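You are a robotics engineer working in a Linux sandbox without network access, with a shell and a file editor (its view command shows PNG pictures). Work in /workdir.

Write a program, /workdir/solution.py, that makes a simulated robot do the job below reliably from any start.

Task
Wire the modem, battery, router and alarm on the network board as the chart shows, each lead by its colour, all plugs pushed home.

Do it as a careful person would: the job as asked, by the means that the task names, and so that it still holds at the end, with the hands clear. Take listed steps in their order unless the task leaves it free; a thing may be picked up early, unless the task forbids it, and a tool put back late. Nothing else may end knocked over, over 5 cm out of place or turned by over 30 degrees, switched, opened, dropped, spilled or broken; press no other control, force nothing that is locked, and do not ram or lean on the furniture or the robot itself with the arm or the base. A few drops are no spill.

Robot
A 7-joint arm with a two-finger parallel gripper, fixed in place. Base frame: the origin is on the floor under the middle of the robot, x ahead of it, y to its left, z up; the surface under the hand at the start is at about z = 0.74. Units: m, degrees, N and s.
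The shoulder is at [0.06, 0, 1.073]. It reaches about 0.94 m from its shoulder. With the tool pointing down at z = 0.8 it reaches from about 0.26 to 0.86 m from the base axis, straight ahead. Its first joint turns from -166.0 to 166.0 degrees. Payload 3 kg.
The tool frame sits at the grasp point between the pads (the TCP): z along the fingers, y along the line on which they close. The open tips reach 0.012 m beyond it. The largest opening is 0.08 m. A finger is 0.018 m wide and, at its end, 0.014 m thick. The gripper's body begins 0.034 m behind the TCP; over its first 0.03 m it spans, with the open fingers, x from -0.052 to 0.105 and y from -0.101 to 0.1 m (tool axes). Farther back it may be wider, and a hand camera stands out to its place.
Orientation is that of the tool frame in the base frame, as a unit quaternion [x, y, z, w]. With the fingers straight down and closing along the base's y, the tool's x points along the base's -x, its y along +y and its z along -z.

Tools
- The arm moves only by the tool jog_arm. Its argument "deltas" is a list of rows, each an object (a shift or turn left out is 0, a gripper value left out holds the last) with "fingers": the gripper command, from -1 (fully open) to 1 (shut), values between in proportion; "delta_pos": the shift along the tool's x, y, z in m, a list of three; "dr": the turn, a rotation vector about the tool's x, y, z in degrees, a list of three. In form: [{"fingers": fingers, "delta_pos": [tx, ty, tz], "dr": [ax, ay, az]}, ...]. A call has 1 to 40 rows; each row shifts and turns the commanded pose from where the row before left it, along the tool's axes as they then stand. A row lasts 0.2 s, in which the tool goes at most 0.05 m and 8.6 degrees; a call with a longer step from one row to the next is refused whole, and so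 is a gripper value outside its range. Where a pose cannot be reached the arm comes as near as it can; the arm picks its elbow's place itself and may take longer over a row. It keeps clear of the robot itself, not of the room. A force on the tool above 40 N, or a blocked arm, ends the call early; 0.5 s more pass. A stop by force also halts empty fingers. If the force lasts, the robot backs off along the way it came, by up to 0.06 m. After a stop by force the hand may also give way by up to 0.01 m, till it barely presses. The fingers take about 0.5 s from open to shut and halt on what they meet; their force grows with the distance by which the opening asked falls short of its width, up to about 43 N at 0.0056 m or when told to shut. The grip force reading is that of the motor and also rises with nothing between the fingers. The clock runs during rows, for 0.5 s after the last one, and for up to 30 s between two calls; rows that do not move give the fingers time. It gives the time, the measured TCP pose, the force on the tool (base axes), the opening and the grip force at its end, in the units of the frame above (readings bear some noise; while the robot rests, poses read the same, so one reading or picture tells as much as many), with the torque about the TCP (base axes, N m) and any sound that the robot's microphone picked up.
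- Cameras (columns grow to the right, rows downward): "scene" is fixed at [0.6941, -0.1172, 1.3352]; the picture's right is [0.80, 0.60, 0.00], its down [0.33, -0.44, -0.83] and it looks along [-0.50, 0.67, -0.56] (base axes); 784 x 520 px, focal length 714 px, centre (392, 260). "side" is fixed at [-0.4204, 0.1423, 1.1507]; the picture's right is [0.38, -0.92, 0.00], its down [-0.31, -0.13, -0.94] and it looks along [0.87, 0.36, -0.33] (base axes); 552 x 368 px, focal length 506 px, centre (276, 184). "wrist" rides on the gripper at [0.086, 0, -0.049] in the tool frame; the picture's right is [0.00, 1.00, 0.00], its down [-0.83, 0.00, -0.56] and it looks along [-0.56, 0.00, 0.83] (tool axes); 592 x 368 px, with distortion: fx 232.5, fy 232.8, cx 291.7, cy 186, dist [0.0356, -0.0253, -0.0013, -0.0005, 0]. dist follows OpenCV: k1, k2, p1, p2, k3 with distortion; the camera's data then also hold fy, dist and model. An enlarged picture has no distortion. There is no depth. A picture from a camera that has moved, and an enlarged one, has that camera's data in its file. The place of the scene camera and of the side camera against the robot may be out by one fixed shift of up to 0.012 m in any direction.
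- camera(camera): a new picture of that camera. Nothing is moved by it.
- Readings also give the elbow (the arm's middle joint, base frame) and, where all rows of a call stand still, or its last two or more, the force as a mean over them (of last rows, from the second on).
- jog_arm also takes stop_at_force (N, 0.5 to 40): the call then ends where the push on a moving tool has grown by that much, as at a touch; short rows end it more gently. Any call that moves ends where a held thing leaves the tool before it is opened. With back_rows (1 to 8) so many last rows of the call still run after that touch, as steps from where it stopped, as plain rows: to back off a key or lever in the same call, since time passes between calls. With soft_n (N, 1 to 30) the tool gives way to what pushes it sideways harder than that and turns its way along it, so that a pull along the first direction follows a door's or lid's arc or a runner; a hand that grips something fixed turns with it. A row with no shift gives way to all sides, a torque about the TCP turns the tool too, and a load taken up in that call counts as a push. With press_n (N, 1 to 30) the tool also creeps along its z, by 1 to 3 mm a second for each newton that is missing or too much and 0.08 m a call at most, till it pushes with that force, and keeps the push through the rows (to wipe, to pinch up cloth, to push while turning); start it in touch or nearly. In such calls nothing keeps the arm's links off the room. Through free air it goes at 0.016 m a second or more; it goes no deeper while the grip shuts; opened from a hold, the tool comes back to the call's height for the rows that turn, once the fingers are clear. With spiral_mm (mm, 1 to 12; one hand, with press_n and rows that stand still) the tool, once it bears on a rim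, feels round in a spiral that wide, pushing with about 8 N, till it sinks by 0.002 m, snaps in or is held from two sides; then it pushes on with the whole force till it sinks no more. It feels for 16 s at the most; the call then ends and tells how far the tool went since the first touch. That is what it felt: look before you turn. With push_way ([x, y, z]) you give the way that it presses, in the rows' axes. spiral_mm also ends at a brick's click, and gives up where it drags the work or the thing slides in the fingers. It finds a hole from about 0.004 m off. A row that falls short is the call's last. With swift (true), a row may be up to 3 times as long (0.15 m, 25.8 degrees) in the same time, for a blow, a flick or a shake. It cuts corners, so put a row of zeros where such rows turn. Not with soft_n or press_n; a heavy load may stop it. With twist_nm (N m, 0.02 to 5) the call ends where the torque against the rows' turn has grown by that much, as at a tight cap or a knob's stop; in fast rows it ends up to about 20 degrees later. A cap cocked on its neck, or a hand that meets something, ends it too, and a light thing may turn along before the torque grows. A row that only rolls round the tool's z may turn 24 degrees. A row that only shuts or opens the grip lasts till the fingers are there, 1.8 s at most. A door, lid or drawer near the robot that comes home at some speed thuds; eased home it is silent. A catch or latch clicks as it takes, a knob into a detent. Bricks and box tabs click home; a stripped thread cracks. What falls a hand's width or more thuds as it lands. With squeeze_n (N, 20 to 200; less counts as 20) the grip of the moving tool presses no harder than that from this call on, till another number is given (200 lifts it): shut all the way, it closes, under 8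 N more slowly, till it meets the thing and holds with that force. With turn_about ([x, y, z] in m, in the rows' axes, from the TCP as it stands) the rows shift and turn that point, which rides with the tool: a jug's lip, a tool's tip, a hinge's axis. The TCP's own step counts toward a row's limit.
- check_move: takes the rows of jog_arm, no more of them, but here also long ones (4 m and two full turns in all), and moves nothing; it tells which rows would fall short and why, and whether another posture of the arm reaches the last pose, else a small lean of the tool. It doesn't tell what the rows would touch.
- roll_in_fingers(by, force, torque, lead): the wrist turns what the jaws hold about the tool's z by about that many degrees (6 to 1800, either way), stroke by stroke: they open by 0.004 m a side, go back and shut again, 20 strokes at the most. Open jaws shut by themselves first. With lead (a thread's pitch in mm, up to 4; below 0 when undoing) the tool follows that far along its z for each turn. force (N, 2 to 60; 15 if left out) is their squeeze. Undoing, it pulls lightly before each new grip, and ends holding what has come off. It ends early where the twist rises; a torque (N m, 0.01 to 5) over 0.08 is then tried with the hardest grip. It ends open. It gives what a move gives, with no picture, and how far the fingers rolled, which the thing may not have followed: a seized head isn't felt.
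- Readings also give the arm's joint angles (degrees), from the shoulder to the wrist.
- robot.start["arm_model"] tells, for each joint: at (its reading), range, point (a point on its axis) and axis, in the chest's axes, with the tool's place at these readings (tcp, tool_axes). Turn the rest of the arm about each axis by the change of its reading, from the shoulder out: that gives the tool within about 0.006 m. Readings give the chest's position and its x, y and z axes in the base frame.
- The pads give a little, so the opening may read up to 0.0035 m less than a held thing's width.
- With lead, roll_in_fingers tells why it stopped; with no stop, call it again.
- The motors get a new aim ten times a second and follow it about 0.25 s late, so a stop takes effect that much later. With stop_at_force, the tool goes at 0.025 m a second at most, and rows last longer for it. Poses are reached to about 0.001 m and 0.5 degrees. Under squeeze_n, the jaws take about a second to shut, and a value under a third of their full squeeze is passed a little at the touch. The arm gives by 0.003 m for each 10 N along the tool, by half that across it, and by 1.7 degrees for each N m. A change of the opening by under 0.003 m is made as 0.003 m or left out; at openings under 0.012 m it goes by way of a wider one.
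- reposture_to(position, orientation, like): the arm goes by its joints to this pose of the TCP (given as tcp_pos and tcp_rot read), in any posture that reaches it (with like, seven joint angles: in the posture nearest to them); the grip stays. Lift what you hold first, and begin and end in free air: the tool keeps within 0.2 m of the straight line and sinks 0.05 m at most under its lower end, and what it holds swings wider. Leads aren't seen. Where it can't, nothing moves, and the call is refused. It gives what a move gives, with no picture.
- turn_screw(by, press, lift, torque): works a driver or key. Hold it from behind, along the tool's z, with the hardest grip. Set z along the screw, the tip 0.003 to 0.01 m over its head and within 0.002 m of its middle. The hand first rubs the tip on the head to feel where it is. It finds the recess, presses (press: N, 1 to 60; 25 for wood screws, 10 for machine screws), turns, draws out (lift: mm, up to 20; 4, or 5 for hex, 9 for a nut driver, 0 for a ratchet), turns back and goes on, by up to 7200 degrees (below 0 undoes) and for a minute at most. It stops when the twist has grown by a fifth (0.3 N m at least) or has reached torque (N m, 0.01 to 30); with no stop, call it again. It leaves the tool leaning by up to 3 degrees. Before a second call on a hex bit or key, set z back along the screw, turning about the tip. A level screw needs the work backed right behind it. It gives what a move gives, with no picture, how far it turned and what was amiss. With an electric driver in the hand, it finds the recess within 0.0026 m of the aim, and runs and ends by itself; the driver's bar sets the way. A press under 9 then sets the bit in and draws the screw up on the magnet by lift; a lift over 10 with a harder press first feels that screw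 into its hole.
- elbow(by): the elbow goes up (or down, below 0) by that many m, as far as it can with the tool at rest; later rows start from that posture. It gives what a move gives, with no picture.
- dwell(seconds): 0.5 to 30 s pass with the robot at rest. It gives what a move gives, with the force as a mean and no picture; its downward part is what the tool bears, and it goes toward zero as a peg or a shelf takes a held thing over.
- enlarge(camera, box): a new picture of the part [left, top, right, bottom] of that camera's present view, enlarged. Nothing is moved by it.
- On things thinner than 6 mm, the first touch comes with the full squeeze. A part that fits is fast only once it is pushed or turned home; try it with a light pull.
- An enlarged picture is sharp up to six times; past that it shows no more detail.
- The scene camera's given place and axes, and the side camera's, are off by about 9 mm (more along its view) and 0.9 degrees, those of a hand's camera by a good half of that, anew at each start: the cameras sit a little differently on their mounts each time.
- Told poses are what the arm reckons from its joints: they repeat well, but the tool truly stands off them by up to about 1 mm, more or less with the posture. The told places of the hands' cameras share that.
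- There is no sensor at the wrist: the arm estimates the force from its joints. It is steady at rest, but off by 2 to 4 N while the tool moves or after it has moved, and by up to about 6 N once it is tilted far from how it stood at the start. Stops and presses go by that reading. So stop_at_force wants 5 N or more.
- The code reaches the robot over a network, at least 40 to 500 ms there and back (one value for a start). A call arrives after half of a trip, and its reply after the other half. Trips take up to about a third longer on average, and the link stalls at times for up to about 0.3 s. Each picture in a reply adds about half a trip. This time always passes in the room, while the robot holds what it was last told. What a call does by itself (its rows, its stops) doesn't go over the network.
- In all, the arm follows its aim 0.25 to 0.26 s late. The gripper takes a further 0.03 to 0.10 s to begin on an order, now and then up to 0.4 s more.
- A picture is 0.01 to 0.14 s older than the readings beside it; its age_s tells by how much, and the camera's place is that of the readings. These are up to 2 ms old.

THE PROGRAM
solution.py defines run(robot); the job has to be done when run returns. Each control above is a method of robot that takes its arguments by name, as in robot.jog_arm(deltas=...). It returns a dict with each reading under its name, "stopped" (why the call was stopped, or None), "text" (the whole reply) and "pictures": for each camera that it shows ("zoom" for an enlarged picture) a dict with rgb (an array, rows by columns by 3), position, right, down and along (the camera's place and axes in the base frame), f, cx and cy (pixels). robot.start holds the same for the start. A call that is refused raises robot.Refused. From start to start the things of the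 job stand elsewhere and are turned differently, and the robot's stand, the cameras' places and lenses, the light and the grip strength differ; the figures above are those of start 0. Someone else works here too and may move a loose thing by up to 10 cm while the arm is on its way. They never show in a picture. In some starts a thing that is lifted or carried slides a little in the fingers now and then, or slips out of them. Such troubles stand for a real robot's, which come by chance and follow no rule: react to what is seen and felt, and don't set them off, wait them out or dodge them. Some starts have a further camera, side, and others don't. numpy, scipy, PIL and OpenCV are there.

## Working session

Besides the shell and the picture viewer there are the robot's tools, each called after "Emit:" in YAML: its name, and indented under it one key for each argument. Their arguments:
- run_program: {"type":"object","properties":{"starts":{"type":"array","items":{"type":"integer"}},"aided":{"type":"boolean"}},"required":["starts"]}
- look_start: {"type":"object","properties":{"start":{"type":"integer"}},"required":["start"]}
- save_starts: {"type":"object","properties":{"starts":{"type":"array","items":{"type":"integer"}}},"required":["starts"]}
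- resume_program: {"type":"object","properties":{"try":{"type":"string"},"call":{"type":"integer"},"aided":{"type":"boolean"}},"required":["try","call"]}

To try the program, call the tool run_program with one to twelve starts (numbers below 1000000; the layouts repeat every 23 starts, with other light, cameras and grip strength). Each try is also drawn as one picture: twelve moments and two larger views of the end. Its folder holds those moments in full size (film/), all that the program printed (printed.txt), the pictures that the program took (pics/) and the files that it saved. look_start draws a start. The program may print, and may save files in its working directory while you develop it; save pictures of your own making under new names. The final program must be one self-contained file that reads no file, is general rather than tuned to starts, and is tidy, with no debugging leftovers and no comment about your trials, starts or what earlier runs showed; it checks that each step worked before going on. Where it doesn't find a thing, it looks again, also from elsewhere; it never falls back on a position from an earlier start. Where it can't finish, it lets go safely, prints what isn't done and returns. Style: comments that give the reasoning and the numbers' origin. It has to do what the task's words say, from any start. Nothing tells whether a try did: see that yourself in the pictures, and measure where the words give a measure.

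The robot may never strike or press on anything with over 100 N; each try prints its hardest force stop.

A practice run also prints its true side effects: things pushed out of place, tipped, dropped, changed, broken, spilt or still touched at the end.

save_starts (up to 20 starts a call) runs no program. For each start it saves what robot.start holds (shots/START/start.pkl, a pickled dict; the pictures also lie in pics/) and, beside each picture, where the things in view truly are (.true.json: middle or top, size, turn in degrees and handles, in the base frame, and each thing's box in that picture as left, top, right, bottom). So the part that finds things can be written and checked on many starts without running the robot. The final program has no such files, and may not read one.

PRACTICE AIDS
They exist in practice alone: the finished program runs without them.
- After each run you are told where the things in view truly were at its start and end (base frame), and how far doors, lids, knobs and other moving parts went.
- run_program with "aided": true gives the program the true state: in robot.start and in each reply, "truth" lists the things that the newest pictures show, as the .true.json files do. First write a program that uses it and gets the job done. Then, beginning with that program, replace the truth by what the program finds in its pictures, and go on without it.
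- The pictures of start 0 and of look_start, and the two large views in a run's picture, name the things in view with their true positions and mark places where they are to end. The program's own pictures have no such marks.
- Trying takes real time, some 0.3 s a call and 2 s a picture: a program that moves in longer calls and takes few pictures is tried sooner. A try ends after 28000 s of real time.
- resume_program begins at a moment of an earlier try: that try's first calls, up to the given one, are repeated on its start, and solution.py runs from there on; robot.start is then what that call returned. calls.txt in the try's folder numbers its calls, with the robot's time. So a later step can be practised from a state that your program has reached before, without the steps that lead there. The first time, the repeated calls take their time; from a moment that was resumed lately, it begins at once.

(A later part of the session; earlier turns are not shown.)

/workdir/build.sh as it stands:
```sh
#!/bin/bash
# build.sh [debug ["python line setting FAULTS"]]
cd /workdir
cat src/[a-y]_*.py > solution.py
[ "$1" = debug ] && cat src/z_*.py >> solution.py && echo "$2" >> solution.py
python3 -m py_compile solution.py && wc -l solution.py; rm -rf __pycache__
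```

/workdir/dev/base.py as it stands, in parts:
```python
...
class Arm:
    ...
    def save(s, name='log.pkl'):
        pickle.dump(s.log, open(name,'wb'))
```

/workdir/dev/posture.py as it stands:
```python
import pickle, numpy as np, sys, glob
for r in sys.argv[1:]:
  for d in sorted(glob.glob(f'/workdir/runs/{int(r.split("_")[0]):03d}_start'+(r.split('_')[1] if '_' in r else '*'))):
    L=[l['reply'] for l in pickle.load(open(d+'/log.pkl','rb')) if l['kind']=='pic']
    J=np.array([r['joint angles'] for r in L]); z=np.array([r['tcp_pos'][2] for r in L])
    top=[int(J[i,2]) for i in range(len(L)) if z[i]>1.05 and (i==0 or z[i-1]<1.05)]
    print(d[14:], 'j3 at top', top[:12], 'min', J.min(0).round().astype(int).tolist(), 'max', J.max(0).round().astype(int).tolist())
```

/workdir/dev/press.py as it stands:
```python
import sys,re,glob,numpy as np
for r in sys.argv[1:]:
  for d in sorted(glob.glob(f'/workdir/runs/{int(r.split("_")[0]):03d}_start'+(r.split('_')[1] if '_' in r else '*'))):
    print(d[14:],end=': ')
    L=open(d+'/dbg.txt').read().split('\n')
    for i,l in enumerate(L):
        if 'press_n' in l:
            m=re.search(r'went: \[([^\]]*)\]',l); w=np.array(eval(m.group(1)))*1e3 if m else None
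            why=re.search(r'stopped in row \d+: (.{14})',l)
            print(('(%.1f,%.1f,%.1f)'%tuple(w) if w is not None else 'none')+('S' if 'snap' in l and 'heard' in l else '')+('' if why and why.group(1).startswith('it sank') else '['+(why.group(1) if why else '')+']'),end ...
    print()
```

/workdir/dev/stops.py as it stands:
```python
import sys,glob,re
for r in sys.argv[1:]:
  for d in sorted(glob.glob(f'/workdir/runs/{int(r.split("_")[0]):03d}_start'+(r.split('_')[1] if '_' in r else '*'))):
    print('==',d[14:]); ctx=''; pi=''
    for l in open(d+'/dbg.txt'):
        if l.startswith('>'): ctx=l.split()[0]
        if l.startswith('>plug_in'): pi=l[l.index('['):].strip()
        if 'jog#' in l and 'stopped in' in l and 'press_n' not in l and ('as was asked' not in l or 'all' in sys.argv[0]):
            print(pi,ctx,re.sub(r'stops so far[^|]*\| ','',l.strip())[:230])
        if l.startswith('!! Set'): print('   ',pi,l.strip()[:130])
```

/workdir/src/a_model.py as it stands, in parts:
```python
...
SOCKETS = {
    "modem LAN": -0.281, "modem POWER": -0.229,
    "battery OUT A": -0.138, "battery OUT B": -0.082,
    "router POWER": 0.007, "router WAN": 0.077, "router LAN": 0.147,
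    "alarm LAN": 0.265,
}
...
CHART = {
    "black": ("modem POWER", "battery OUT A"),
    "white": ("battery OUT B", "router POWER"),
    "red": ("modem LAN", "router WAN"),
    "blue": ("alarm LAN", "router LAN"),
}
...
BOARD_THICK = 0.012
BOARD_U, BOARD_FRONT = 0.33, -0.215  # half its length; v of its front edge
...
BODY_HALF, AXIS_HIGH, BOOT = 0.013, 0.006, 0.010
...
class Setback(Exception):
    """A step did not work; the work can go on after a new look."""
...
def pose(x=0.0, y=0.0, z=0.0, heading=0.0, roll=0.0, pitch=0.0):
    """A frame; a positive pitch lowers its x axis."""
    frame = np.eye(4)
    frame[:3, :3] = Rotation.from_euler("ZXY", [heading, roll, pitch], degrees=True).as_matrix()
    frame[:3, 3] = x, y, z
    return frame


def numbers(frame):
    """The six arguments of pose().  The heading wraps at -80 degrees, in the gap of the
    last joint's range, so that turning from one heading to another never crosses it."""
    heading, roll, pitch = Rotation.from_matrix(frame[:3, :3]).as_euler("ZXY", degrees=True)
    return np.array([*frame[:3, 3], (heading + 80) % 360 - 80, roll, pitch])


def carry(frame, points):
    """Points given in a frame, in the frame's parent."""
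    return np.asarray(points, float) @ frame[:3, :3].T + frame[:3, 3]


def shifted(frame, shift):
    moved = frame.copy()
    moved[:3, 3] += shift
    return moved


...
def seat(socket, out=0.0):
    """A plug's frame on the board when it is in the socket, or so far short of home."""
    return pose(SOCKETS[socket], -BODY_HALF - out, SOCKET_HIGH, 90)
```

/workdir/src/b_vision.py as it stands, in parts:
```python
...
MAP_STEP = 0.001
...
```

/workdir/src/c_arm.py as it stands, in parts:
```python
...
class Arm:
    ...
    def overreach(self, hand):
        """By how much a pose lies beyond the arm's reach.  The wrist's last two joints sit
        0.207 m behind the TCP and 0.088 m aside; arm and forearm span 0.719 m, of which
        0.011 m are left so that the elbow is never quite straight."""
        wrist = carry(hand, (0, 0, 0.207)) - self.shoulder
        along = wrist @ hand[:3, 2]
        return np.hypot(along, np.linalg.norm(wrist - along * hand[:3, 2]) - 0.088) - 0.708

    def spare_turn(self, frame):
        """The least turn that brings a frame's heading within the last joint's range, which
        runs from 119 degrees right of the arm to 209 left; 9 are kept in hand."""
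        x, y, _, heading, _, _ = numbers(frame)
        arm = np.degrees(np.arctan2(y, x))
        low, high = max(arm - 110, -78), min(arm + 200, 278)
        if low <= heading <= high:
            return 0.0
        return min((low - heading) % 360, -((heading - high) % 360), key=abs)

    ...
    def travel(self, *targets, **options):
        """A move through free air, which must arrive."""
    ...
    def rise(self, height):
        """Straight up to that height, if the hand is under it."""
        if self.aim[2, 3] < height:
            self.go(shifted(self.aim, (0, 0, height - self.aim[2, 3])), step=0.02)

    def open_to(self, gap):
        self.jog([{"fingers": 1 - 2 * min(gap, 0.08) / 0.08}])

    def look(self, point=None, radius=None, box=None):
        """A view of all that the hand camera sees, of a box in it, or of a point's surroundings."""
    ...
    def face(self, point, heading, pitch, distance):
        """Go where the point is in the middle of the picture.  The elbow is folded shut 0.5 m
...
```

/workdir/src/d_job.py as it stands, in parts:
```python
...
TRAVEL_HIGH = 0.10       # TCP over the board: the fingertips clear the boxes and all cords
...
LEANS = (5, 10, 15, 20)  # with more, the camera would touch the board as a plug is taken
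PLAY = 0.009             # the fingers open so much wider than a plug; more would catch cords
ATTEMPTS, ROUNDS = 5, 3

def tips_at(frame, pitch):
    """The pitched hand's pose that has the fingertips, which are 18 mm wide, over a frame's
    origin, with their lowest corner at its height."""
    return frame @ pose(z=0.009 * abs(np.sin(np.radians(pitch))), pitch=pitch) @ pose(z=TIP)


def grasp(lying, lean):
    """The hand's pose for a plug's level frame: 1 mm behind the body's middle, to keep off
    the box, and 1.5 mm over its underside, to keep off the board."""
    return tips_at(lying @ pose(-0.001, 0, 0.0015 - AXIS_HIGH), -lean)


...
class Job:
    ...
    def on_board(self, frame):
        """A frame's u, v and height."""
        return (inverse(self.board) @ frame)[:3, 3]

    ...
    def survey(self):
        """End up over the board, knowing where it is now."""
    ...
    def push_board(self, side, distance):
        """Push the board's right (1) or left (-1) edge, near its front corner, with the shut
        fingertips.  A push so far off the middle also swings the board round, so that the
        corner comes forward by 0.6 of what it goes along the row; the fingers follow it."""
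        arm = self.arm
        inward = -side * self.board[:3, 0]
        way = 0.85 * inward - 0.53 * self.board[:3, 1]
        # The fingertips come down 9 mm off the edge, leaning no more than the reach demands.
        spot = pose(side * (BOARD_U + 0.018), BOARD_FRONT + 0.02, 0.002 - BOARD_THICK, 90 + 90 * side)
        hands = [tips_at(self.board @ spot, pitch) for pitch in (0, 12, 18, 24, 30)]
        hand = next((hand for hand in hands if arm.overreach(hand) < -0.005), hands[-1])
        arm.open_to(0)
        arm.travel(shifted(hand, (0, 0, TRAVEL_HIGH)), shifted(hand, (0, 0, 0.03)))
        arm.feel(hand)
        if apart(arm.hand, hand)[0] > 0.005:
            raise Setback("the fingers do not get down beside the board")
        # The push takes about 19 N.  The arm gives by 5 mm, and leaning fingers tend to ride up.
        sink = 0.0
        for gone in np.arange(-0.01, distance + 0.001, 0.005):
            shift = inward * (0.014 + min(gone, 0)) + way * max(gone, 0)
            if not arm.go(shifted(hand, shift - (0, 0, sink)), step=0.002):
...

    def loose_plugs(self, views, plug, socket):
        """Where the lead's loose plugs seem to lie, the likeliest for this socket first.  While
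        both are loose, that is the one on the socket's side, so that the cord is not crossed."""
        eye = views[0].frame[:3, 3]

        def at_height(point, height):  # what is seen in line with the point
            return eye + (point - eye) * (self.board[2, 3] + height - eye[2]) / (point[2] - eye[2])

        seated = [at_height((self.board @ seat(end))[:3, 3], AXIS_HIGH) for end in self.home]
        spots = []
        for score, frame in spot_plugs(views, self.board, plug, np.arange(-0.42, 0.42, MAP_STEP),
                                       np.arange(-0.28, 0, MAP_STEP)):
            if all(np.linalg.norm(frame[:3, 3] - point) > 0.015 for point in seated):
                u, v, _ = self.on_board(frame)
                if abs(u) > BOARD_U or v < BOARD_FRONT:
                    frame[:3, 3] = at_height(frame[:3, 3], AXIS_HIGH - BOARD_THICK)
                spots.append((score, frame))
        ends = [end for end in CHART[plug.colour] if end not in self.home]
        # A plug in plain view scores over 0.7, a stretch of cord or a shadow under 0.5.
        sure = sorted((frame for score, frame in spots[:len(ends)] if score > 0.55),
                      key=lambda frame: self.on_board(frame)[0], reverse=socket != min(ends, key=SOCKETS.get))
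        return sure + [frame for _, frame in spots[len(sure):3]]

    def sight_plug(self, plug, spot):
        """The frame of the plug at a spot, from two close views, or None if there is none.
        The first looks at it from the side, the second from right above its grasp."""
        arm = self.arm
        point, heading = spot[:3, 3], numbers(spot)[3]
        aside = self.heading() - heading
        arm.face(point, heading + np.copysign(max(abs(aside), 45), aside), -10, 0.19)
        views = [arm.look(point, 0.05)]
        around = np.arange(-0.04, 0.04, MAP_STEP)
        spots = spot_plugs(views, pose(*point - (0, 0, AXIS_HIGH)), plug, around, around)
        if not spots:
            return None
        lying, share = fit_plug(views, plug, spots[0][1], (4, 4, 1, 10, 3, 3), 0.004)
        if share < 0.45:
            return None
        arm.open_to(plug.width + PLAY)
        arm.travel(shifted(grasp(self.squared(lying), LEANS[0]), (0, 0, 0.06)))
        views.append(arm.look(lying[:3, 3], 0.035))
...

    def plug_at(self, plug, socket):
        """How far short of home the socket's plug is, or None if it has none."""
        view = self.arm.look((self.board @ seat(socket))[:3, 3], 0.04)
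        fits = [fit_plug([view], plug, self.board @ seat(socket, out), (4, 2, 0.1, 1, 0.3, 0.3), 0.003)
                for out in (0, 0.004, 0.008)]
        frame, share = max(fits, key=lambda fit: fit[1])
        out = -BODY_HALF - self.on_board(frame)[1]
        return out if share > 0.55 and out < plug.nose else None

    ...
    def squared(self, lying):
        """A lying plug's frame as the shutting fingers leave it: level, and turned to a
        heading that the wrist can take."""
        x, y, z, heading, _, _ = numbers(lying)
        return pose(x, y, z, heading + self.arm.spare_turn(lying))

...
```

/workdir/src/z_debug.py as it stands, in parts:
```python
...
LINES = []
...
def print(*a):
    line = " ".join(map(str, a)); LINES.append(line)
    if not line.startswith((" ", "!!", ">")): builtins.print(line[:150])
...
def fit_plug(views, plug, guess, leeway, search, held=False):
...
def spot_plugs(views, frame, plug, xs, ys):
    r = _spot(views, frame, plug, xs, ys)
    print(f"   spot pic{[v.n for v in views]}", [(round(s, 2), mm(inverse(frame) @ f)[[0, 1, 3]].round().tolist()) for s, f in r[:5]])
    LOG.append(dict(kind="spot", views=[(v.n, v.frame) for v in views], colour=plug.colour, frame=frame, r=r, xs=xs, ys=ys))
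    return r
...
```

```bash
cd /workdir && python3 dev/posture.py 17; python3 dev/press.py 17; python3 dev/stops.py 17 | cut -c1-200; cat > dev/slides.py <<'EOF'
import pickle, numpy as np, sys, glob, re
for r in sys.argv[1:]:
  for d in sorted(glob.glob(f'/workdir/runs/{int(r.split("_")[0]):03d}_start'+(r.split('_')[1] if '_' in r else '*'))):
    out=[]
    for l in open(d+'/dbg.txt'):
        if 'held=True' in l:
            dd=np.array(list(map(float,re.search(r'd=\[([^\]]*)\]',l).group(1).split()))); q=float(re.search(r'q=([\d.]+)',l).group(1))
            out.append((np.hypot(dd[0],dd[2]),abs(dd[5]),q))
    o=np.array(out); print(d[14:],len(o),'max shift %.1f pitch %.1f minq %.2f'%(o[:,0].max(),o[:,1].max(),o[:,2].min()))
EOF
python3 dev/slides.py 9 10 15 17
```

```text
017_start23 j3 at top [28, 6, -5, 0, -26, -22, -23, -30, -5, -24] min [42, -17, -54, 89, -11, -3, -131] max [109, 53, 33, 161, 84, 67, 58]
017_start29 j3 at top [-2, 26, 22, 25, 2, -1, -2, -4, -9, -25] min [27, -13, -34, 86, -36, -6, -126] max [100, 52, 49, 161, 30, 66, 76]
017_start32 j3 at top [18, 13, 7, 4, -14, -21, -21, -26, 39, 28] min [5, -16, -42, 67, -31, 4, -113] max [100, 67, 46, 160, 52, 66, 53]
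017_start49 j3 at top [22, 41, 34, 31, -9, -12, -11, -14, -5, -13] min [18, -13, -39, 70, -43, -2, -118] max [106, 61, 51, 157, 32, 66, 75]
017_start52 j3 at top [6, 21, 19, 21, 1, -3, -10, 29, 24, 9] min [12, -12, -35, 85, -33, -7, -112] max [101, 52, 50, 160, 24, 66, 72]
017_start69 j3 at top [-15, 5, -7, -7, -30, -34, -18, -22, -27, -20] min [42, -19, -57, 88, -12, -3, -140] max [124, 52, 33, 161, 83, 66, 54]
017_start23: (-0.5,2.6,0.2) (0.2,6.2,0.1)S (-0.3,2.6,0.1) (0.3,2.7,0.2) (-0.2,4.4,0.4) (-2.4,8.1,0.5) (0.3,5.4,0.3) (-0.3,4.4,0.4) 
017_start29: (-0.3,5.5,0.1)S (0.1,2.9,0.0) (0.2,2.7,0.2) (-0.1,3.5,-0.2) (0.4,4.2,-0.1) (-0.7,2.2,0.3) (-0.6,4.0,0.0) (0.2,3.9,0.2) 
017_start32: (0.5,2.9,0.1) (-0.8,6.1,0.9) (-0.1,5.4,0.6) (-0.5,6.9,0.5)S (-0.3,5.0,0.1) (0.4,4.1,0.1) (0.2,5.0,0.2) (0.4,4.5,0.3) 
017_start49: (-0.2,2.8,-0.1) (0.1,2.2,0.0) (0.2,2.6,0.1) (0.2,5.5,0.1)S (2.4,9.1,0.6) (-0.3,5.0,-0.1) (0.2,5.3,0.4) (1.6,7.7,0.6) 
017_start52: (0.1,2.4,0.0) (0.2,2.1,-0.1) (0.0,2.6,0.3) (0.0,2.3,0.0) (-0.5,5.8,0.6) (-0.5,4.5,-0.3) (-0.4,4.0,-0.2) (-0.3,6.3,0.1) 
017_start69: (-0.4,2.5,0.1) (0.3,3.3,0.6) (-0.1,2.9,-0.1) (-0.1,2.8,0.5) (0.2,5.0,0.0) (0.2,3.2,0.1) (0.1,5.0,0.1) (0.4,4.3,0.0) 
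== 017_start23
== 017_start29
== 017_start32
== 017_start49
== 017_start52
== 017_start69
009_start1 16 max shift 1.9 pitch 5.4 minq 0.81
009_start5 19 max shift 1.8 pitch 19.8 minq 0.76
009_start6 26 max shift 1.9 pitch 10.7 minq 0.38
009_start8 16 max shift 1.6 pitch 2.8 minq 0.81
010_start11 16 max shift 2.5 pitch 5.4 minq 0.81
010_start2 20 max shift 1.4 pitch 17.5 minq 0.66
010_start3 16 max shift 1.3 pitch 5.7 minq 0.82
010_start4 16 max shift 1.2 pitch 3.8 minq 0.87
010_start7 20 max shift 1.3 pitch 16.4 minq 0.75
010_start9 18 max shift 2.1 pitch 15.7 minq 0.78
015_start23 40 max shift 1.5 pitch 3.0 minq 0.85
015_start24 16 max shift 1.1 pitch 3.2 minq 0.83
015_start28 16 max shift 1.6 pitch 3.6 minq 0.88
015_start33 18 max shift 2.1 pitch 14.6 minq 0.75
015_start46 16 max shift 1.4 pitch 3.2 minq 0.82
015_start48 16 max shift 2.1 pitch 7.7 minq 0.83
017_start23 16 max shift 1.7 pitch 2.5 minq 0.87
017_start29 18 max shift 2.7 pitch 13.9 minq 0.75
017_start32 16 max shift 1.5 pitch 1.8 minq 0.85
017_start49 16 max shift 2.9 pitch 6.8 minq 0.87
017_start52 16 max shift 0.9 pitch 2.6 minq 0.88
017_start69 16 max shift 1.8 pitch 3.6 minq 0.86
```

```bash
cd /workdir && ./build.sh debug 'FAULTS = {"modem LAN": ("sighted", drop), "router WAN": ("lifted", near_box(-0.022)), "alarm LAN": ("lifted", lay(0.27,-0.19,-60)), "battery OUT B": ("lifted", lay(-0.17,-0.2,240)), "modem POWER": ("lifted", near_box(-0.015))}'
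```

```text
1219 solution.py
```

Emit:
run_program:
  starts: [30,47,57]
  aided: true

```text
start 30: the program ran to its end; ended at 1742 s after 973 calls; force stops 1, the hardest at 40 N; side effects: none; picture: runs/018_start30/film.png
truly, at the start (base frame, m): red lead middle [0.425, 0.547, 0.754]; red network plug middle [0.162, 0.544, 0.758], turned 91.0 degrees; red network plug middle [0.689, 0.55, 0.758], turned -89.0 degrees; black lead middle [0.346, 0.498, 0.754]; black power plug middle [0.209, 0.497, 0.758], turned 91.0 degrees; black power plug middle [0.483, 0.5, 0.758], turned -89.0 degrees; blue lead middle [0.486, 0.452, 0.755]; blue network plug middle [0.298, 0.45, 0.758], turned 91.0 degrees; blue network plug middle [0.675, 0.454, 0.758], turned -89.0 degrees; white lead middle [0.407, 0.403, 0.754]; white power plug middle [0.26, 0.401, 0.758], turned 91.0 degrees; white power plug middle [0.554, 0.404, 0.758], turned -89.0 degrees
truly, at the end (base frame, m): red lead middle [0.307, 0.489, 0.762]; red network plug middle [0.118, 0.596, 0.773], turned -2.0 degrees; red network plug middle [0.475, 0.579, 0.773], turned -3.0 degrees; black lead middle [0.223, 0.534, 0.766]; black power plug middle [0.26, 0.588, 0.773], turned -3.0 degrees; black power plug middle [0.17, 0.592, 0.773], turned -1.0 degrees; blue lead middle [0.656, 0.4, 0.732]; blue network plug middle [0.663, 0.569, 0.773], turned -3.0 degrees; blue network plug middle [0.652, 0.317, 0.596], turned 158.0 degrees; white lead middle [0.364, 0.504, 0.762]; white power plug middle [0.316, 0.585, 0.773], turned -3.0 degrees; white power plug middle [0.405, 0.581, 0.773], turned -2.0 degrees; network board middle [0.396, 0.549, 0.766], turned -3.0 degrees
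Setback: laid near box.
Setback: the fingers do not get round the black plug.
Setback: no loose black plug is seen.
Setback: the fingers do not get round the black plug.
Setback: the fingers do not get round the black plug.
Setback: the fingers do not get round the black plug.
Setback: laid.
Setback: the fingers do not get round the red plug.
Setback: the fingers do not hold the red plug.
Setback: laid near box.
Setback: the fingers do not get round the red plug.
Setback: the fingers do not get round the red plug.
Setback: laid.
Setback: the blue plug has not snapped into alarm LAN.
Setback: no loose blue plug is seen.
Setback: no loose blue plug is seen.
Setback: no loose blue plug is seen.
Setback: no loose blue plug is seen.
Setback: no loose blue plug is seen.
Setback: no loose blue plug is seen.
Setback: no loose blue plug is seen.
Setback: no loose blue plug is seen.
Setback: no loose blue plug is seen.
Setback: no loose blue plug is seen.
Setback: no loose blue plug is seen.
Setback: no loose blue plug is seen.
Setback: no loose blue plug is seen.
Setback: no loose blue plug is seen.
Setback: no loose blue plug is seen.
Not done: the blue plug in router LAN.

start 47: the program ran to its end; ended at 1029 s after 693 calls; force stops 1, the hardest at 40 N; side effects: none; picture: runs/018_start47/film.png
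truly, at the start (base frame, m): red lead middle [0.335, 0.604, 0.754]; red network plug middle [0.071, 0.608, 0.758], turned 89.0 degrees; red network plug middle [0.598, 0.601, 0.758], turned -91.0 degrees; black lead middle [0.254, 0.558, 0.754]; black power plug middle [0.117, 0.559, 0.758], turned 89.0 degrees; black power plug middle [0.391, 0.556, 0.758], turned -91.0 degrees; blue lead middle [0.393, 0.508, 0.755]; blue network plug middle [0.205, 0.51, 0.758], turned 89.0 degrees; blue network plug middle [0.582, 0.505, 0.758], turned -91.0 degrees; white lead middle [0.313, 0.461, 0.754]; white power plug middle [0.166, 0.463, 0.758], turned 89.0 degrees; white power plug middle [0.459, 0.459, 0.758], turned -91.0 degrees; network board middle [0.335, 0.599, 0.766], turned -1.0 degrees
truly, at the end (base frame, m): red lead middle [0.23, 0.531, 0.76]; red network plug middle [0.054, 0.637, 0.773], turned 0.0 degrees; red network plug middle [0.413, 0.634, 0.773], turned -1.0 degrees; black lead middle [0.101, 0.577, 0.769]; black power plug middle [0.141, 0.624, 0.763], turned -14.0 degrees; black power plug middle [0.107, 0.635, 0.773], turned 0.0 degrees; blue lead middle [0.529, 0.535, 0.762]; blue network plug middle [0.482, 0.633, 0.773], turned -1.0 degrees; blue network plug middle [0.601, 0.633, 0.773], turned 0.0 degrees; white lead middle [0.304, 0.555, 0.762]; white power plug middle [0.253, 0.634, 0.773], turned -1.0 degrees; white power plug middle [0.343, 0.633, 0.773], turned 0.0 degrees; network board middle [0.335, 0.601, 0.766], turned 0.0 degrees
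Setback: laid near box.
Setback: the fingers do not get round the black plug.
Setback: the fingers do not get round the black plug.
Setback: the fingers do not get round the black plug.
Setback: the fingers do not get round the black plug.
Setback: the arm was stopped in row 13: the held thing left the tool.
Setback: laid.
Setback: the fingers do not hold the red plug.
Setback: the fingers do not get round the red plug.
Setback: laid near box.
Setback: the fingers do not get round the red plug.
Setback: the fingers do not get round the red plug.
Setback: laid.
Setback: the arm does not reach its pose.
Setback: the arm does not reach its pose.
Setback: the arm does not reach its pose.
Setback: the arm does not reach its pose.
Setback: the arm does not reach its pose.
Setback: the arm does not reach its pose.
Setback: the arm does not reach its pose.
Setback: the arm does not reach its pose.
Setback: the arm does not reach its pose.
Setback: the arm does not reach its pose.
Not done: the black plug in battery OUT A.

start 57: the program ran to its end; ended at 791 s after 575 calls; force stops 1, the hardest at 40 N; side effects: none; picture: runs/018_start57/film.png
truly, at the start (base frame, m): red lead middle [0.325, 0.561, 0.754]; red network plug middle [0.062, 0.561, 0.758], turned 90.0 degrees; red network plug middle [0.589, 0.561, 0.758], turned -90.0 degrees; black lead middle [0.245, 0.513, 0.754]; black power plug middle [0.109, 0.513, 0.758], turned 90.0 degrees; black power plug middle [0.382, 0.513, 0.758], turned -90.0 degrees; blue lead middle [0.385, 0.465, 0.755]; blue network plug middle [0.197, 0.465, 0.758], turned 90.0 degrees; blue network plug middle [0.574, 0.465, 0.758], turned -90.0 degrees; white lead middle [0.305, 0.417, 0.754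]; white power plug middle [0.159, 0.417, 0.758], turned 90.0 degrees; white power plug middle [0.452, 0.417, 0.758], turned -90.0 degrees
truly, at the end (base frame, m): red lead middle [0.238, 0.493, 0.761]; red network plug middle [0.045, 0.593, 0.773], turned 1.0 degrees; red network plug middle [0.402, 0.592, 0.773], turned 0.0 degrees; black lead middle [0.149, 0.534, 0.767]; black power plug middle [0.187, 0.591, 0.773], turned -10.0 degrees; black power plug middle [0.097, 0.591, 0.773], turned 2.0 degrees; blue lead middle [0.52, 0.493, 0.762]; blue network plug middle [0.472, 0.592, 0.773], turned -1.0 degrees; blue network plug middle [0.591, 0.592, 0.773], turned 0.0 degrees; white lead middle [0.295, 0.512, 0.762]; white power plug middle [0.243, 0.591, 0.773], turned 0.0 degrees; white power plug middle [0.333, 0.59, 0.773], turned 1.0 degrees; network board middle [0.325, 0.559, 0.766], turned 0.0 degrees
Setback: laid near box.
Setback: the arm does not reach its pose.
Setback: the fingers do not get round the black plug.
Setback: the arm does not reach its pose.
Setback: the arm does not reach its pose.
Setback: the arm does not reach its pose.
Setback: laid.
Setback: the fingers do not get round the red plug.
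Setback: the fingers do not hold the red plug.
Setback: laid near box.
Setback: the fingers do not get round the red plug.
Setback: laid.
All eight plugs are home.
```

```bash
cd /workdir && python3 dev/stops.py 18 | cut -c1-250 | uniq | grep -v "no loose blue" | head -50; python3 - <<'EOF'
from PIL import Image
import glob
ims=[Image.open(f'/workdir/runs/018_start{s}/film.png').crop((0,600,1280,1000)) for s in (30,47,57)]
W=Image.new('RGB',(1280,1200))
for i,im in enumerate(ims): W.paste(im,(0,400*i))
W.save('/workdir/view/a.png')
EOF
```

```text
== 018_start30
    ['black', 'modem POWER'] !! Setback ('laid near box',) call#89 pic 22
    ['black', 'battery OUT A'] !! Setback ('the fingers do not get round the black plug',) call#150 pic 39
    ['black', 'battery OUT A'] !! Setback ('no loose black plug is seen',) call#221 pic 64
    ['black', 'battery OUT A'] !! Setback ('the fingers do not get round the black plug',) call#260 pic 77
    ['black', 'battery OUT A'] !! Setback ('the fingers do not get round the black plug',) call#305 pic 91
    ['black', 'battery OUT A'] !! Setback ('the fingers do not get round the black plug',) call#359 pic 108
    ['white', 'battery OUT B'] !! Setback ('laid',) call#381 pic 114
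    ['red', 'modem LAN'] !! Setback ('the fingers do not get round the red plug',) call#474 pic 138
    ['red', 'modem LAN'] !! Setback ('the fingers do not hold the red plug',) call#495 pic 145
    ['red', 'router WAN'] !! Setback ('laid near box',) call#562 pic 160
['red', 'router WAN'] >drag_clear jog#582 {'stop_at_force': 15} tcp_pos: [0.515, 0.5507, 0.7772] | force: [-2.5, -1.2, 2.6] | finger_gap: 0.0 | stopped in row 8: the force on the tool passed its limit at 40 N (the readings are from after the stop)
    ['red', 'router WAN'] !! Setback ('the fingers do not get round the red plug',) call#582 pic 166
    ['red', 'router WAN'] !! Setback ('the fingers do not get round the red plug',) call#604 pic 172
    ['blue', 'alarm LAN'] !! Setback ('laid',) call#660 pic 187
    ['blue', 'alarm LAN'] !! Setback ('the blue plug has not snapped into alarm LAN',) call#711 pic 196
== 018_start47
    ['black', 'modem POWER'] !! Setback ('laid near box',) call#55 pic 19
    ['black', 'battery OUT A'] !! Setback ('the fingers do not get round the black plug',) call#113 pic 34
['black', 'battery OUT A'] >drag_clear jog#133 {'stop_at_force': 15} tcp_pos: [0.0013, 0.6373, 0.7763] | force: [0.0, 0.1, 2.3] | finger_gap: 0.0002 | stopped in row 3: the force on the tool passed its limit at 40 N (the readings are from after the s
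    ['black', 'battery OUT A'] !! Setback ('the fingers do not get round the black plug',) call#133 pic 40
    ['black', 'battery OUT A'] !! Setback ('the fingers do not get round the black plug',) call#153 pic 46
    ['black', 'battery OUT A'] !! Setback ('the fingers do not get round the black plug',) call#174 pic 52
['black', 'battery OUT A'] >take jog#194 {} tcp_pos: [0.1581, 0.5832, 0.8181] | force: [-1.4, -0.7, -1.4] | finger_gap: 0.0 | stopped in row 13: the held thing left the tool
    ['black', 'battery OUT A'] !! Setback ('the arm was stopped in row 13: the held thing left the tool',) call#194 pic 58
    ['white', 'battery OUT B'] !! Setback ('laid',) call#215 pic 64
    ['red', 'modem LAN'] !! Setback ('the fingers do not hold the red plug',) call#312 pic 89
    ['red', 'modem LAN'] !! Setback ('the fingers do not get round the red plug',) call#333 pic 95
    ['red', 'router WAN'] !! Setback ('laid near box',) call#398 pic 110
    ['red', 'router WAN'] !! Setback ('the fingers do not get round the red plug',) call#419 pic 116
    ['red', 'router WAN'] !! Setback ('the fingers do not get round the red plug',) call#439 pic 122
    ['blue', 'alarm LAN'] !! Setback ('laid',) call#499 pic 137
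    ['black', 'battery OUT A'] !! Setback ('the arm does not reach its pose',) call#598 pic 169
    ['black', 'battery OUT A'] !! Setback ('the arm does not reach its pose',) call#606 pic 173
    ['black', 'battery OUT A'] !! Setback ('the arm does not reach its pose',) call#614 pic 177
    ['black', 'battery OUT A'] !! Setback ('the arm does not reach its pose',) call#622 pic 181
    ['black', 'battery OUT A'] !! Setback ('the arm does not reach its pose',) call#630 pic 185
    ['black', 'battery OUT A'] !! Setback ('the arm does not reach its pose',) call#650 pic 199
    ['black', 'battery OUT A'] !! Setback ('the arm does not reach its pose',) call#659 pic 203
    ['black', 'battery OUT A'] !! Setback ('the arm does not reach its pose',) call#667 pic 207
    ['black', 'battery OUT A'] !! Setback ('the arm does not reach its pose',) call#675 pic 211
    ['black', 'battery OUT A'] !! Setback ('the arm does not reach its pose',) call#683 pic 215
== 018_start57
    ['black', 'modem POWER'] !! Setback ('laid near box',) call#55 pic 19
    ['black', 'battery OUT A'] !! Setback ('the arm does not reach its pose',) call#100 pic 32
    ['black', 'battery OUT A'] !! Setback ('the fingers do not get round the black plug',) call#120 pic 38
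    ['black', 'battery OUT A'] !! Setback ('the arm does not reach its pose',) call#129 pic 42
    ['black', 'battery OUT A'] !! Setback ('the arm does not reach its pose',) call#137 pic 46
    ['black', 'battery OUT A'] !! Setback ('the arm does not reach its pose',) call#146 pic 50
    ['white', 'battery OUT B'] !! Setback ('laid',) call#167 pic 56
```

View /workdir/view/a.png

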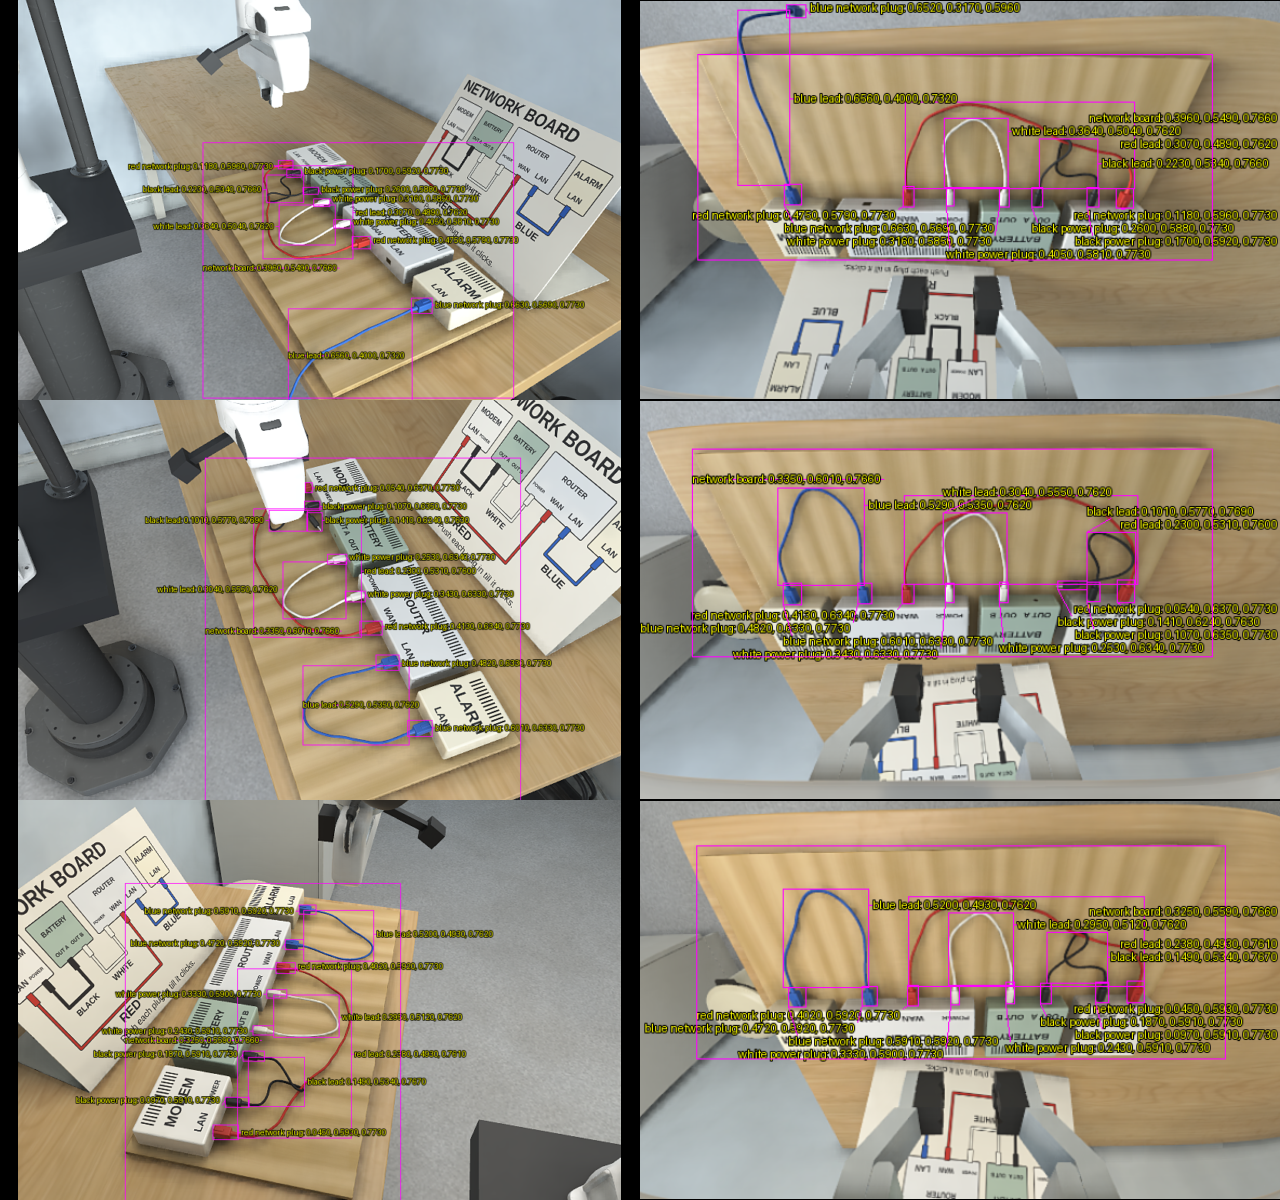

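```bash
cd /workdir && grep -n -A14 "laid near box',) call#55" runs/018_start57/dbg.txt | cut -c1-210; echo; grep -n -B5 -E "does not reach.*call#(100|129)" runs/018_start57/dbg.txt | cut -c1-210;  echo; grep -n -B5 -E "does not reach.*call#(598)" runs/018_start47/dbg.txt | cut -c1-210; grep -B8 "call#133" runs/018_start47/dbg.txt | cut -c1-200
```

```text
17:!! Setback ('laid near box',) call#55 pic 19
18-Setback: laid near box.
19->let_go call#55 t=74.8 []
20->plug_in call#56 t=75.6 ['black', 'modem POWER']
21-   board pic20 [324.5 603.7 752.1  -0.1] score 0.89 ([0.325, 0.556, 0.766], 0.0)
22-   plug_at black modem POWER pic 21 None [0.24, 0.23, 0.24]
23-   spot pic[22, 23] [(0.86, [50.0, -86.0, -20.0]), (0.53, [383.0, -34.0, -10.0]), (0.45, [-212.0, -11.0, 170.0]), (0.35, [-62.0, -51.0, -20.0]), (0.32, [20.0, -80.0, 180.0])]
24-   spot pic[24] [(0.94, [0.0, -1.0, -20.0])]
25-   fit pic[24] held=False [375.6 517.9 755.5 -18.3   2.1  -0.7] d=[-1.5  4.1 -2.7  1.7  2.1 -0.7] q=1.00 ERR [-0.3  2.9 -2.6] dh -1.3 tilt 90 guessERR [ 1.1 -1.2  0.2]
26-   fit pic[24, 25] held=False [375.2 515.  758.2 -16.7   4.7   1.6] d=[ 0.5 -2.8  2.8  1.6  2.5  2.4] q=0.94 ERR [0.2 0.1 0.2] dh 0.3 tilt 90 guessERR [-0.1  2.8 -2.8]
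27->take call#66 t=88.2 ['black', 'modem POWER']
28-   sockets pic[26] n=3 [325.8 600.8 752.1  -0.1] d=[-0.1  0.1  0.   0. ] miss 0.09 ['modem LAN', 'modem POWER', 'battery OUT A']
29->enter call#73 t=100.6 ['black', 'modem POWER']
30-   fit pic[27] held=True [ 96.9 539.6 778.4  89.1   0.   -3.3] d=[ 0.4 -0.1 -0.1 -0.4  0.1 -3.2] q=0.85 ERR [ 0.6 -0.9  0.3] dh 0.1 tilt 95 guessERR [ 0.2 -0.8  0.5]
31-   fit pic[28] held=True [ 96.2 559.4 772.9  89.6   0.1   0.7] d=[ 0.3 -0.1 -0.2 -0.1  0.5  0.9] q=0.82 ERR [ 0.4 -0.2 -0.1] dh 0.6 tilt 92 guessERR [ 0.1 -0.1  0.1]

44->let_go call#90 t=123.7 []
45->plug_in call#92 t=126.7 ['black', 'battery OUT A']
46-   board pic29 [324.4 603.4 752.1  -0.1] score 0.89 ([0.325, 0.556, 0.766], 0.0)
47-   plug_at black battery OUT A pic 30 None [0.12, 0.12, 0.13]
48-   spot pic[31, 32] [(0.54, [383.0, -35.0, -10.0]), (0.51, [-330.0, -2.0, 170.0]), (0.35, [-221.0, -97.0, -60.0]), (0.31, [-237.0, -44.0, 120.0])]
49:!! Setback ('the arm does not reach its pose',) call#100 pic 32
--
69->let_go call#120 t=168.0 []
70->plug_in call#121 t=169.4 ['black', 'battery OUT A']
71-   board pic39 [324.2 603.3 752.1  -0.1] score 0.89 ([0.325, 0.556, 0.766], 0.0)
72-   plug_at black battery OUT A pic 40 None [0.11, 0.11, 0.12]
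73-   spot pic[41, 42] [(0.54, [384.0, -35.0, -10.0]), (0.5, [-329.0, -2.0, 190.0]), (0.33, [-236.0, -1.0, 270.0]), (0.33, [-221.0, -95.0, -60.0])]
74:!! Setback ('the arm does not reach its pose',) call#129 pic 42

407-   board pic165 [334.7 648.  752.   -0.7] score 0.92 ([0.335, 0.601, 0.766], 0.0)
408->plug_in call#590 t=901.9 ['black', 'battery OUT A']
409-   board pic166 [334.6 648.  752.   -0.7] score 0.92 ([0.335, 0.601, 0.766], 0.0)
410-   plug_at black battery OUT A pic 167 None [0.12, 0.12, 0.1]
411-   spot pic[168, 169] [(0.45, [396.0, -26.0, 190.0]), (0.42, [-255.0, -96.0, -40.0]), (0.31, [-225.0, -107.0, -20.0])]
412:!! Setback ('the arm does not reach its pose',) call#598 pic 169
   jog#126 {'stop_at_force': 8} tcp_pos: [0.0073, 0.6505, 0.805] | force: [-1.2, 0.0, 1.4] | finger_gap: 0.0208 | stopped in row 5: the force on the tool changed by as much as was asked
>drag_clear call#126 t=185.7 []
      push [-330.4  -13.8   26.3] [0.3 0.8 1. ] [-0.28, -0.09, -0.18] None
   jog#131 {'stop_at_force': 8} tcp_pos: [0.0047, 0.6365, 0.776] | force: [-0.8, 0.3, 0.1] | finger_gap: 0.0 | stopped in row 6: the force on the tool changed by as much as was asked
      push [-330.3  -13.9   24. ] [-0.8  0.3  0.1] [-0.17, -0.24, -0.29] stopped in row 6: the force on the tool changed by as much a
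      push [-330.2  -13.8   24. ] [0.4 1.4 2.6] [-0.14, -0.19, -0.25] None
   jog#133 {'stop_at_force': 15} tcp_pos: [0.0013, 0.6373, 0.7763] | force: [0.0, 0.1, 2.3] | finger_gap: 0.0002 | stops so far: 1, the hardest at 40 N | stopped in row 3: the force on the tool passed
      push [-333.7  -13.1   24.3] [-0.   0.1  2.3] [-0.25, -0.27, -0.29] stopped in row 3: the force on the tool passed its limit at 
!! Setback ('the fingers do not get round the black plug',) call#133 pic 40
Setback: the fingers do not get round the black plug.
>let_go call#133 t=198.9 []
```

```bash
cd /workdir && python3 - <<'EOF'
p='src/d_job.py'; s=open(p).read()
a=s.index("    def loose_plugs(self"); b=s.index("    def plug_at(self")
s=s[:a]+'''    def loose_plugs(self, views, plug, socket):
        """Where the lead's loose plugs seem to lie, the likeliest for this socket first.  While
        both are loose, that is the one on the socket's side, so that the cord is not crossed."""
        eye = views[0].frame[:3, 3]

        def at_height(point, height):  # what is seen in line with the point
            return eye + (point - eye) * (self.board[2, 3] + height - eye[2]) / (point[2] - eye[2])

        seated = [at_height((self.board @ seat(end))[:3, 3], AXIS_HIGH) for end in self.home]
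        spots = []
        for score, frame in spot_plugs(views, self.board, plug, np.arange(-0.42, 0.42, MAP_STEP),
                                       np.arange(-0.28, 0, MAP_STEP)):
            if any(np.linalg.norm(frame[:3, 3] - point) < 0.015 for point in seated):
                continue
            u, v, _ = self.on_board(frame)
            if abs(u) > BOARD_U or v < BOARD_FRONT:
                frame[:3, 3] = at_height(frame[:3, 3], AXIS_HIGH - BOARD_THICK)
            if self.arm.overreach(grasp(self.squared(frame), LEANS[-1])) < 0:
                spots.append((score, frame))
        # A plug in plain view scores over 0.7; one against a box about 0.5, as a bend of cord may.
        ends = [end for end in CHART[plug.colour] if end not in self.home]
        sure = len(spots) >= len(ends) and spots[len(ends) - 1][0] > 0.6
        frames = [frame for _, frame in spots[:3]]
        if len(ends) == 2:
            count = 2 if sure else 3
            frames[:count] = sorted(frames[:count], key=lambda frame: self.on_board(frame)[0],
                                    reverse=socket == max(ends, key=SOCKETS.get))
        return frames

    def sight_plug(self, plug, spot):
        """The frame of the plug at a spot, from two close views: one from the side and one from
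        above its grasp.  A true plug has most of its outline on edges, a stretch of cord a third."""
        arm = self.arm
        point, heading = spot[:3, 3], numbers(spot)[3]
        aside = self.heading() - heading
        arm.face(point, heading + np.copysign(max(abs(aside), 45), aside), -10, 0.19)
        views = [arm.look(point, 0.05)]
        around = np.arange(-0.04, 0.04, MAP_STEP)
        for _, lying in spot_plugs(views, pose(*point - (0, 0, AXIS_HIGH)), plug, around, around)[:1]:
            lying, share = fit_plug(views, plug, lying, (4, 4, 1, 10, 3, 3), 0.004)
            if share > 0.45:
                hands = [shifted(grasp(self.squared(lying), lean), (0, 0, 0.06)) for lean in LEANS]
                arm.open_to(plug.width + PLAY)
                arm.travel(arm.first_in_reach(hands))
                views.append(arm.look(lying[:3, 3], 0.035))
                lying, share = fit_plug(views, plug, lying, (4, 4, 4, 5, 3, 3), 0.004)
                if share > 0.55:
                    return lying
        raise Setback(f"no {plug.colour} plug lies there")

    def find_plug(self, plug, socket):
        """The frame of the loose plug for a socket.  If it does not show from over the
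        board's middle, it is looked for from nearer, along the board."""
        arm = self.arm
        for u in (None, -0.2, 0.0, 0.2):
            if u is None:
                views = [arm.look(box=[left, 0, left + 320, 200]) for left in (0, 272)]
            else:
                arm.face(carry(self.board, (u, -0.12, 0)), self.heading(), -5, 0.25)
                views = [arm.look()]
            for spot in self.loose_plugs(views, plug, socket):
                try:
                    return self.sight_plug(plug, spot)
                except Setback:
                    arm.rise(self.board[2, 3] + TRAVEL_HIGH)
        raise Setback(f"no loose {plug.colour} plug is seen")

'''+s[b:]
s=s.replace('''        hands = [tips_at(self.board @ spot, pitch) for pitch in (0, 12, 18, 24, 30)]
        hand = next((hand for hand in hands if arm.overreach(hand) < -0.005), hands[-1])
        arm.open_to(0)
''','''        hand = arm.first_in_reach([tips_at(self.board @ spot, pitch) for pitch in (0, 12, 18, 24, 30)])
        arm.open_to(GAP)
''')
open(p,'w').write(s)
p='src/c_arm.py'; s=open(p).read()
s=s.replace('''    def spare_turn(self, frame):''','''    def first_in_reach(self, hands):
        return next((hand for hand in hands if self.overreach(hand) < -0.005), hands[-1])

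    def spare_turn(self, frame):''')
open(p,'w').write(s)
EOF
cat > /tmp/t.py <<'EOF'
def _work(self):
    global GAP
    self.survey()
    for g in (0.004, 0.0, 0.004):
        GAP = g; print("gap", g)
        for side in (1, -1):
            n = len(LINES); self.push_board(side, 0.03)
            print("side", side, "spikes", sum("passed its limit" in l and "jog#" in l for l in LINES[n:]), self.displaced * 1e3)
Job.work = _work
EOF
./build.sh debug "$(cat /tmp/t.py)"
```

```text
1235 solution.py
```

Emit:
run_program:
  starts: [30,5]
  aided: true

```text
start 30: the program ran to its end; ended at 232 s after 125 calls; force stops 1, the hardest at 40 N; side effects: none; picture: runs/019_start30/film.png
truly, at the start (base frame, m): red lead middle [0.425, 0.547, 0.754]; red network plug middle [0.162, 0.544, 0.758], turned 91.0 degrees; red network plug middle [0.689, 0.55, 0.758], turned -89.0 degrees; black lead middle [0.346, 0.498, 0.754]; black power plug middle [0.209, 0.497, 0.758], turned 91.0 degrees; black power plug middle [0.483, 0.5, 0.758], turned -89.0 degrees; blue lead middle [0.486, 0.452, 0.755]; blue network plug middle [0.298, 0.45, 0.758], turned 91.0 degrees; blue network plug middle [0.675, 0.454, 0.758], turned -89.0 degrees; white lead middle [0.407, 0.403, 0.754]; white power plug middle [0.26, 0.401, 0.758], turned 91.0 degrees; white power plug middle [0.554, 0.404, 0.758], turned -89.0 degrees
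truly, at the end (base frame, m): red lead middle [0.424, 0.54, 0.754]; red network plug middle [0.16, 0.538, 0.758], turned 91.0 degrees; red network plug middle [0.687, 0.543, 0.758], turned -89.0 degrees; black lead middle [0.343, 0.49, 0.754]; black power plug middle [0.206, 0.491, 0.758], turned 90.0 degrees; black power plug middle [0.48, 0.489, 0.758], turned -90.0 degrees; blue lead middle [0.487, 0.447, 0.755]; blue network plug middle [0.299, 0.443, 0.758], turned 92.0 degrees; blue network plug middle [0.676, 0.449, 0.758], turned -89.0 degrees; white lead middle [0.408, 0.396, 0.754]; white power plug middle [0.261, 0.397, 0.758], turned 90.0 degrees; white power plug middle [0.555, 0.396, 0.758], turned -90.0 degrees; network board middle [0.419, 0.533, 0.766], turned 0.0 degrees
gap 0.004
side 1 spikes 0 [-17.4   0.9   0. ]
side -1 spikes 0 [ 1.6 -0.3  0. ]
gap 0.0
side 1 spikes 0 [-16.8  -1.    0. ]
side -1 spikes 1 [-7.  -2.6  0. ]
gap 0.004
side 1 spikes 0 [-25.7  -4.8   0. ]
side -1 spikes 0 [-7.  -6.8  0. ]
Not done: the black plug in modem POWER, the black plug in battery OUT A, the white plug in battery OUT B, the white plug in router POWER, the red plu

start 5: the program ran to its end; ended at 201 s after 131 calls; force stops 0; side effects: none; picture: runs/019_start5/film.png
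truly, at the start (base frame, m): red lead middle [0.349, 0.642, 0.754]; red network plug middle [0.085, 0.639, 0.758], turned 91.0 degrees; red network plug middle [0.612, 0.644, 0.758], turned -89.0 degrees; black lead middle [0.269, 0.593, 0.754]; black power plug middle [0.132, 0.591, 0.758], turned 91.0 degrees; black power plug middle [0.406, 0.594, 0.758], turned -89.0 degrees; blue lead middle [0.41, 0.546, 0.755]; blue network plug middle [0.221, 0.544, 0.758], turned 91.0 degrees; blue network plug middle [0.598, 0.548, 0.758], turned -89.0 degrees; white lead middle [0.33, 0.497, 0.754]; white power plug middle [0.183, 0.496, 0.758], turned 91.0 degrees; white power plug middle [0.477, 0.499, 0.758], turned -89.0 degrees
truly, at the end (base frame, m): red lead middle [0.352, 0.634, 0.754]; red network plug middle [0.088, 0.629, 0.758], turned 92.0 degrees; red network plug middle [0.615, 0.639, 0.758], turned -89.0 degrees; black lead middle [0.273, 0.583, 0.754]; black power plug middle [0.136, 0.582, 0.758], turned 90.0 degrees; black power plug middle [0.409, 0.583, 0.758], turned -90.0 degrees; blue lead middle [0.417, 0.54, 0.755]; blue network plug middle [0.228, 0.534, 0.758], turned 92.0 degrees; blue network plug middle [0.605, 0.545, 0.758], turned -88.0 degrees; white lead middle [0.338, 0.489, 0.754]; white power plug middle [0.192, 0.488, 0.758], turned 90.0 degrees; white power plug middle [0.485, 0.49, 0.758], turned -89.0 degrees; network board middle [0.349, 0.627, 0.766], turned 1.0 degrees
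gap 0.004
side 1 spikes 0 [-16.9   0.9   0. ]
side -1 spikes 0 [ 0.  -1.7  0. ]
gap 0.0
side 1 spikes 0 [-17.3  -3.3   0. ]
side -1 spikes 0 [ 0.1 -5.8  0. ]
gap 0.004
side 1 spikes 0 [-16.   -7.4   0. ]
side -1 spikes 0 [ 0.  -8.9  0. ]
Not done: the black plug in modem POWER, the black plug in battery OUT A, the white plug in battery OUT B, the white plug in router POWER, the red plu
```

```bash
cd /workdir && python3 - <<'EOF'
p='src/d_job.py'; s=open(p).read()
s=s.replace("arm.open_to(GAP)","arm.open_to(AJAR)")
s=s.replace('''        arm.rise(self.board[2, 3] + TRAVEL_HIGH)
        arm.open_to(0)
        u, v, height''','''        arm.rise(self.board[2, 3] + TRAVEL_HIGH)
        arm.open_to(AJAR)
        u, v, height''')
s=s.replace('''ATTEMPTS, ROUNDS''','''AJAR = 0.004             # fingers that push with their tips are all but shut, free of any squeeze
ATTEMPTS, ROUNDS''',1)
s=s.replace('''near its front corner, with the shut
        fingertips.  A push so far off the middle also swings the board round, so that the
        corner comes forward by 0.6 of what it goes along the row; the fingers follow it."""''','''near its front corner, with the
        fingertips.  A push so far off the middle also swings the board round, so that the
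        corner comes forward by 0.6 of what it goes along the row; the fingers follow it."""''')
open(p,'w').write(s)
EOF
./build.sh debug 'FAULTS = {"modem LAN": ("sighted", drop), "router WAN": ("lifted", near_box(-0.018)), "router LAN": ("lifted", lay(0.1,-0.12,250)), "battery OUT B": ("lifted", lay(-0.17,-0.2,240)), "modem POWER": ("lifted", near_box(-0.015))}'
```

```text
1228 solution.py
```

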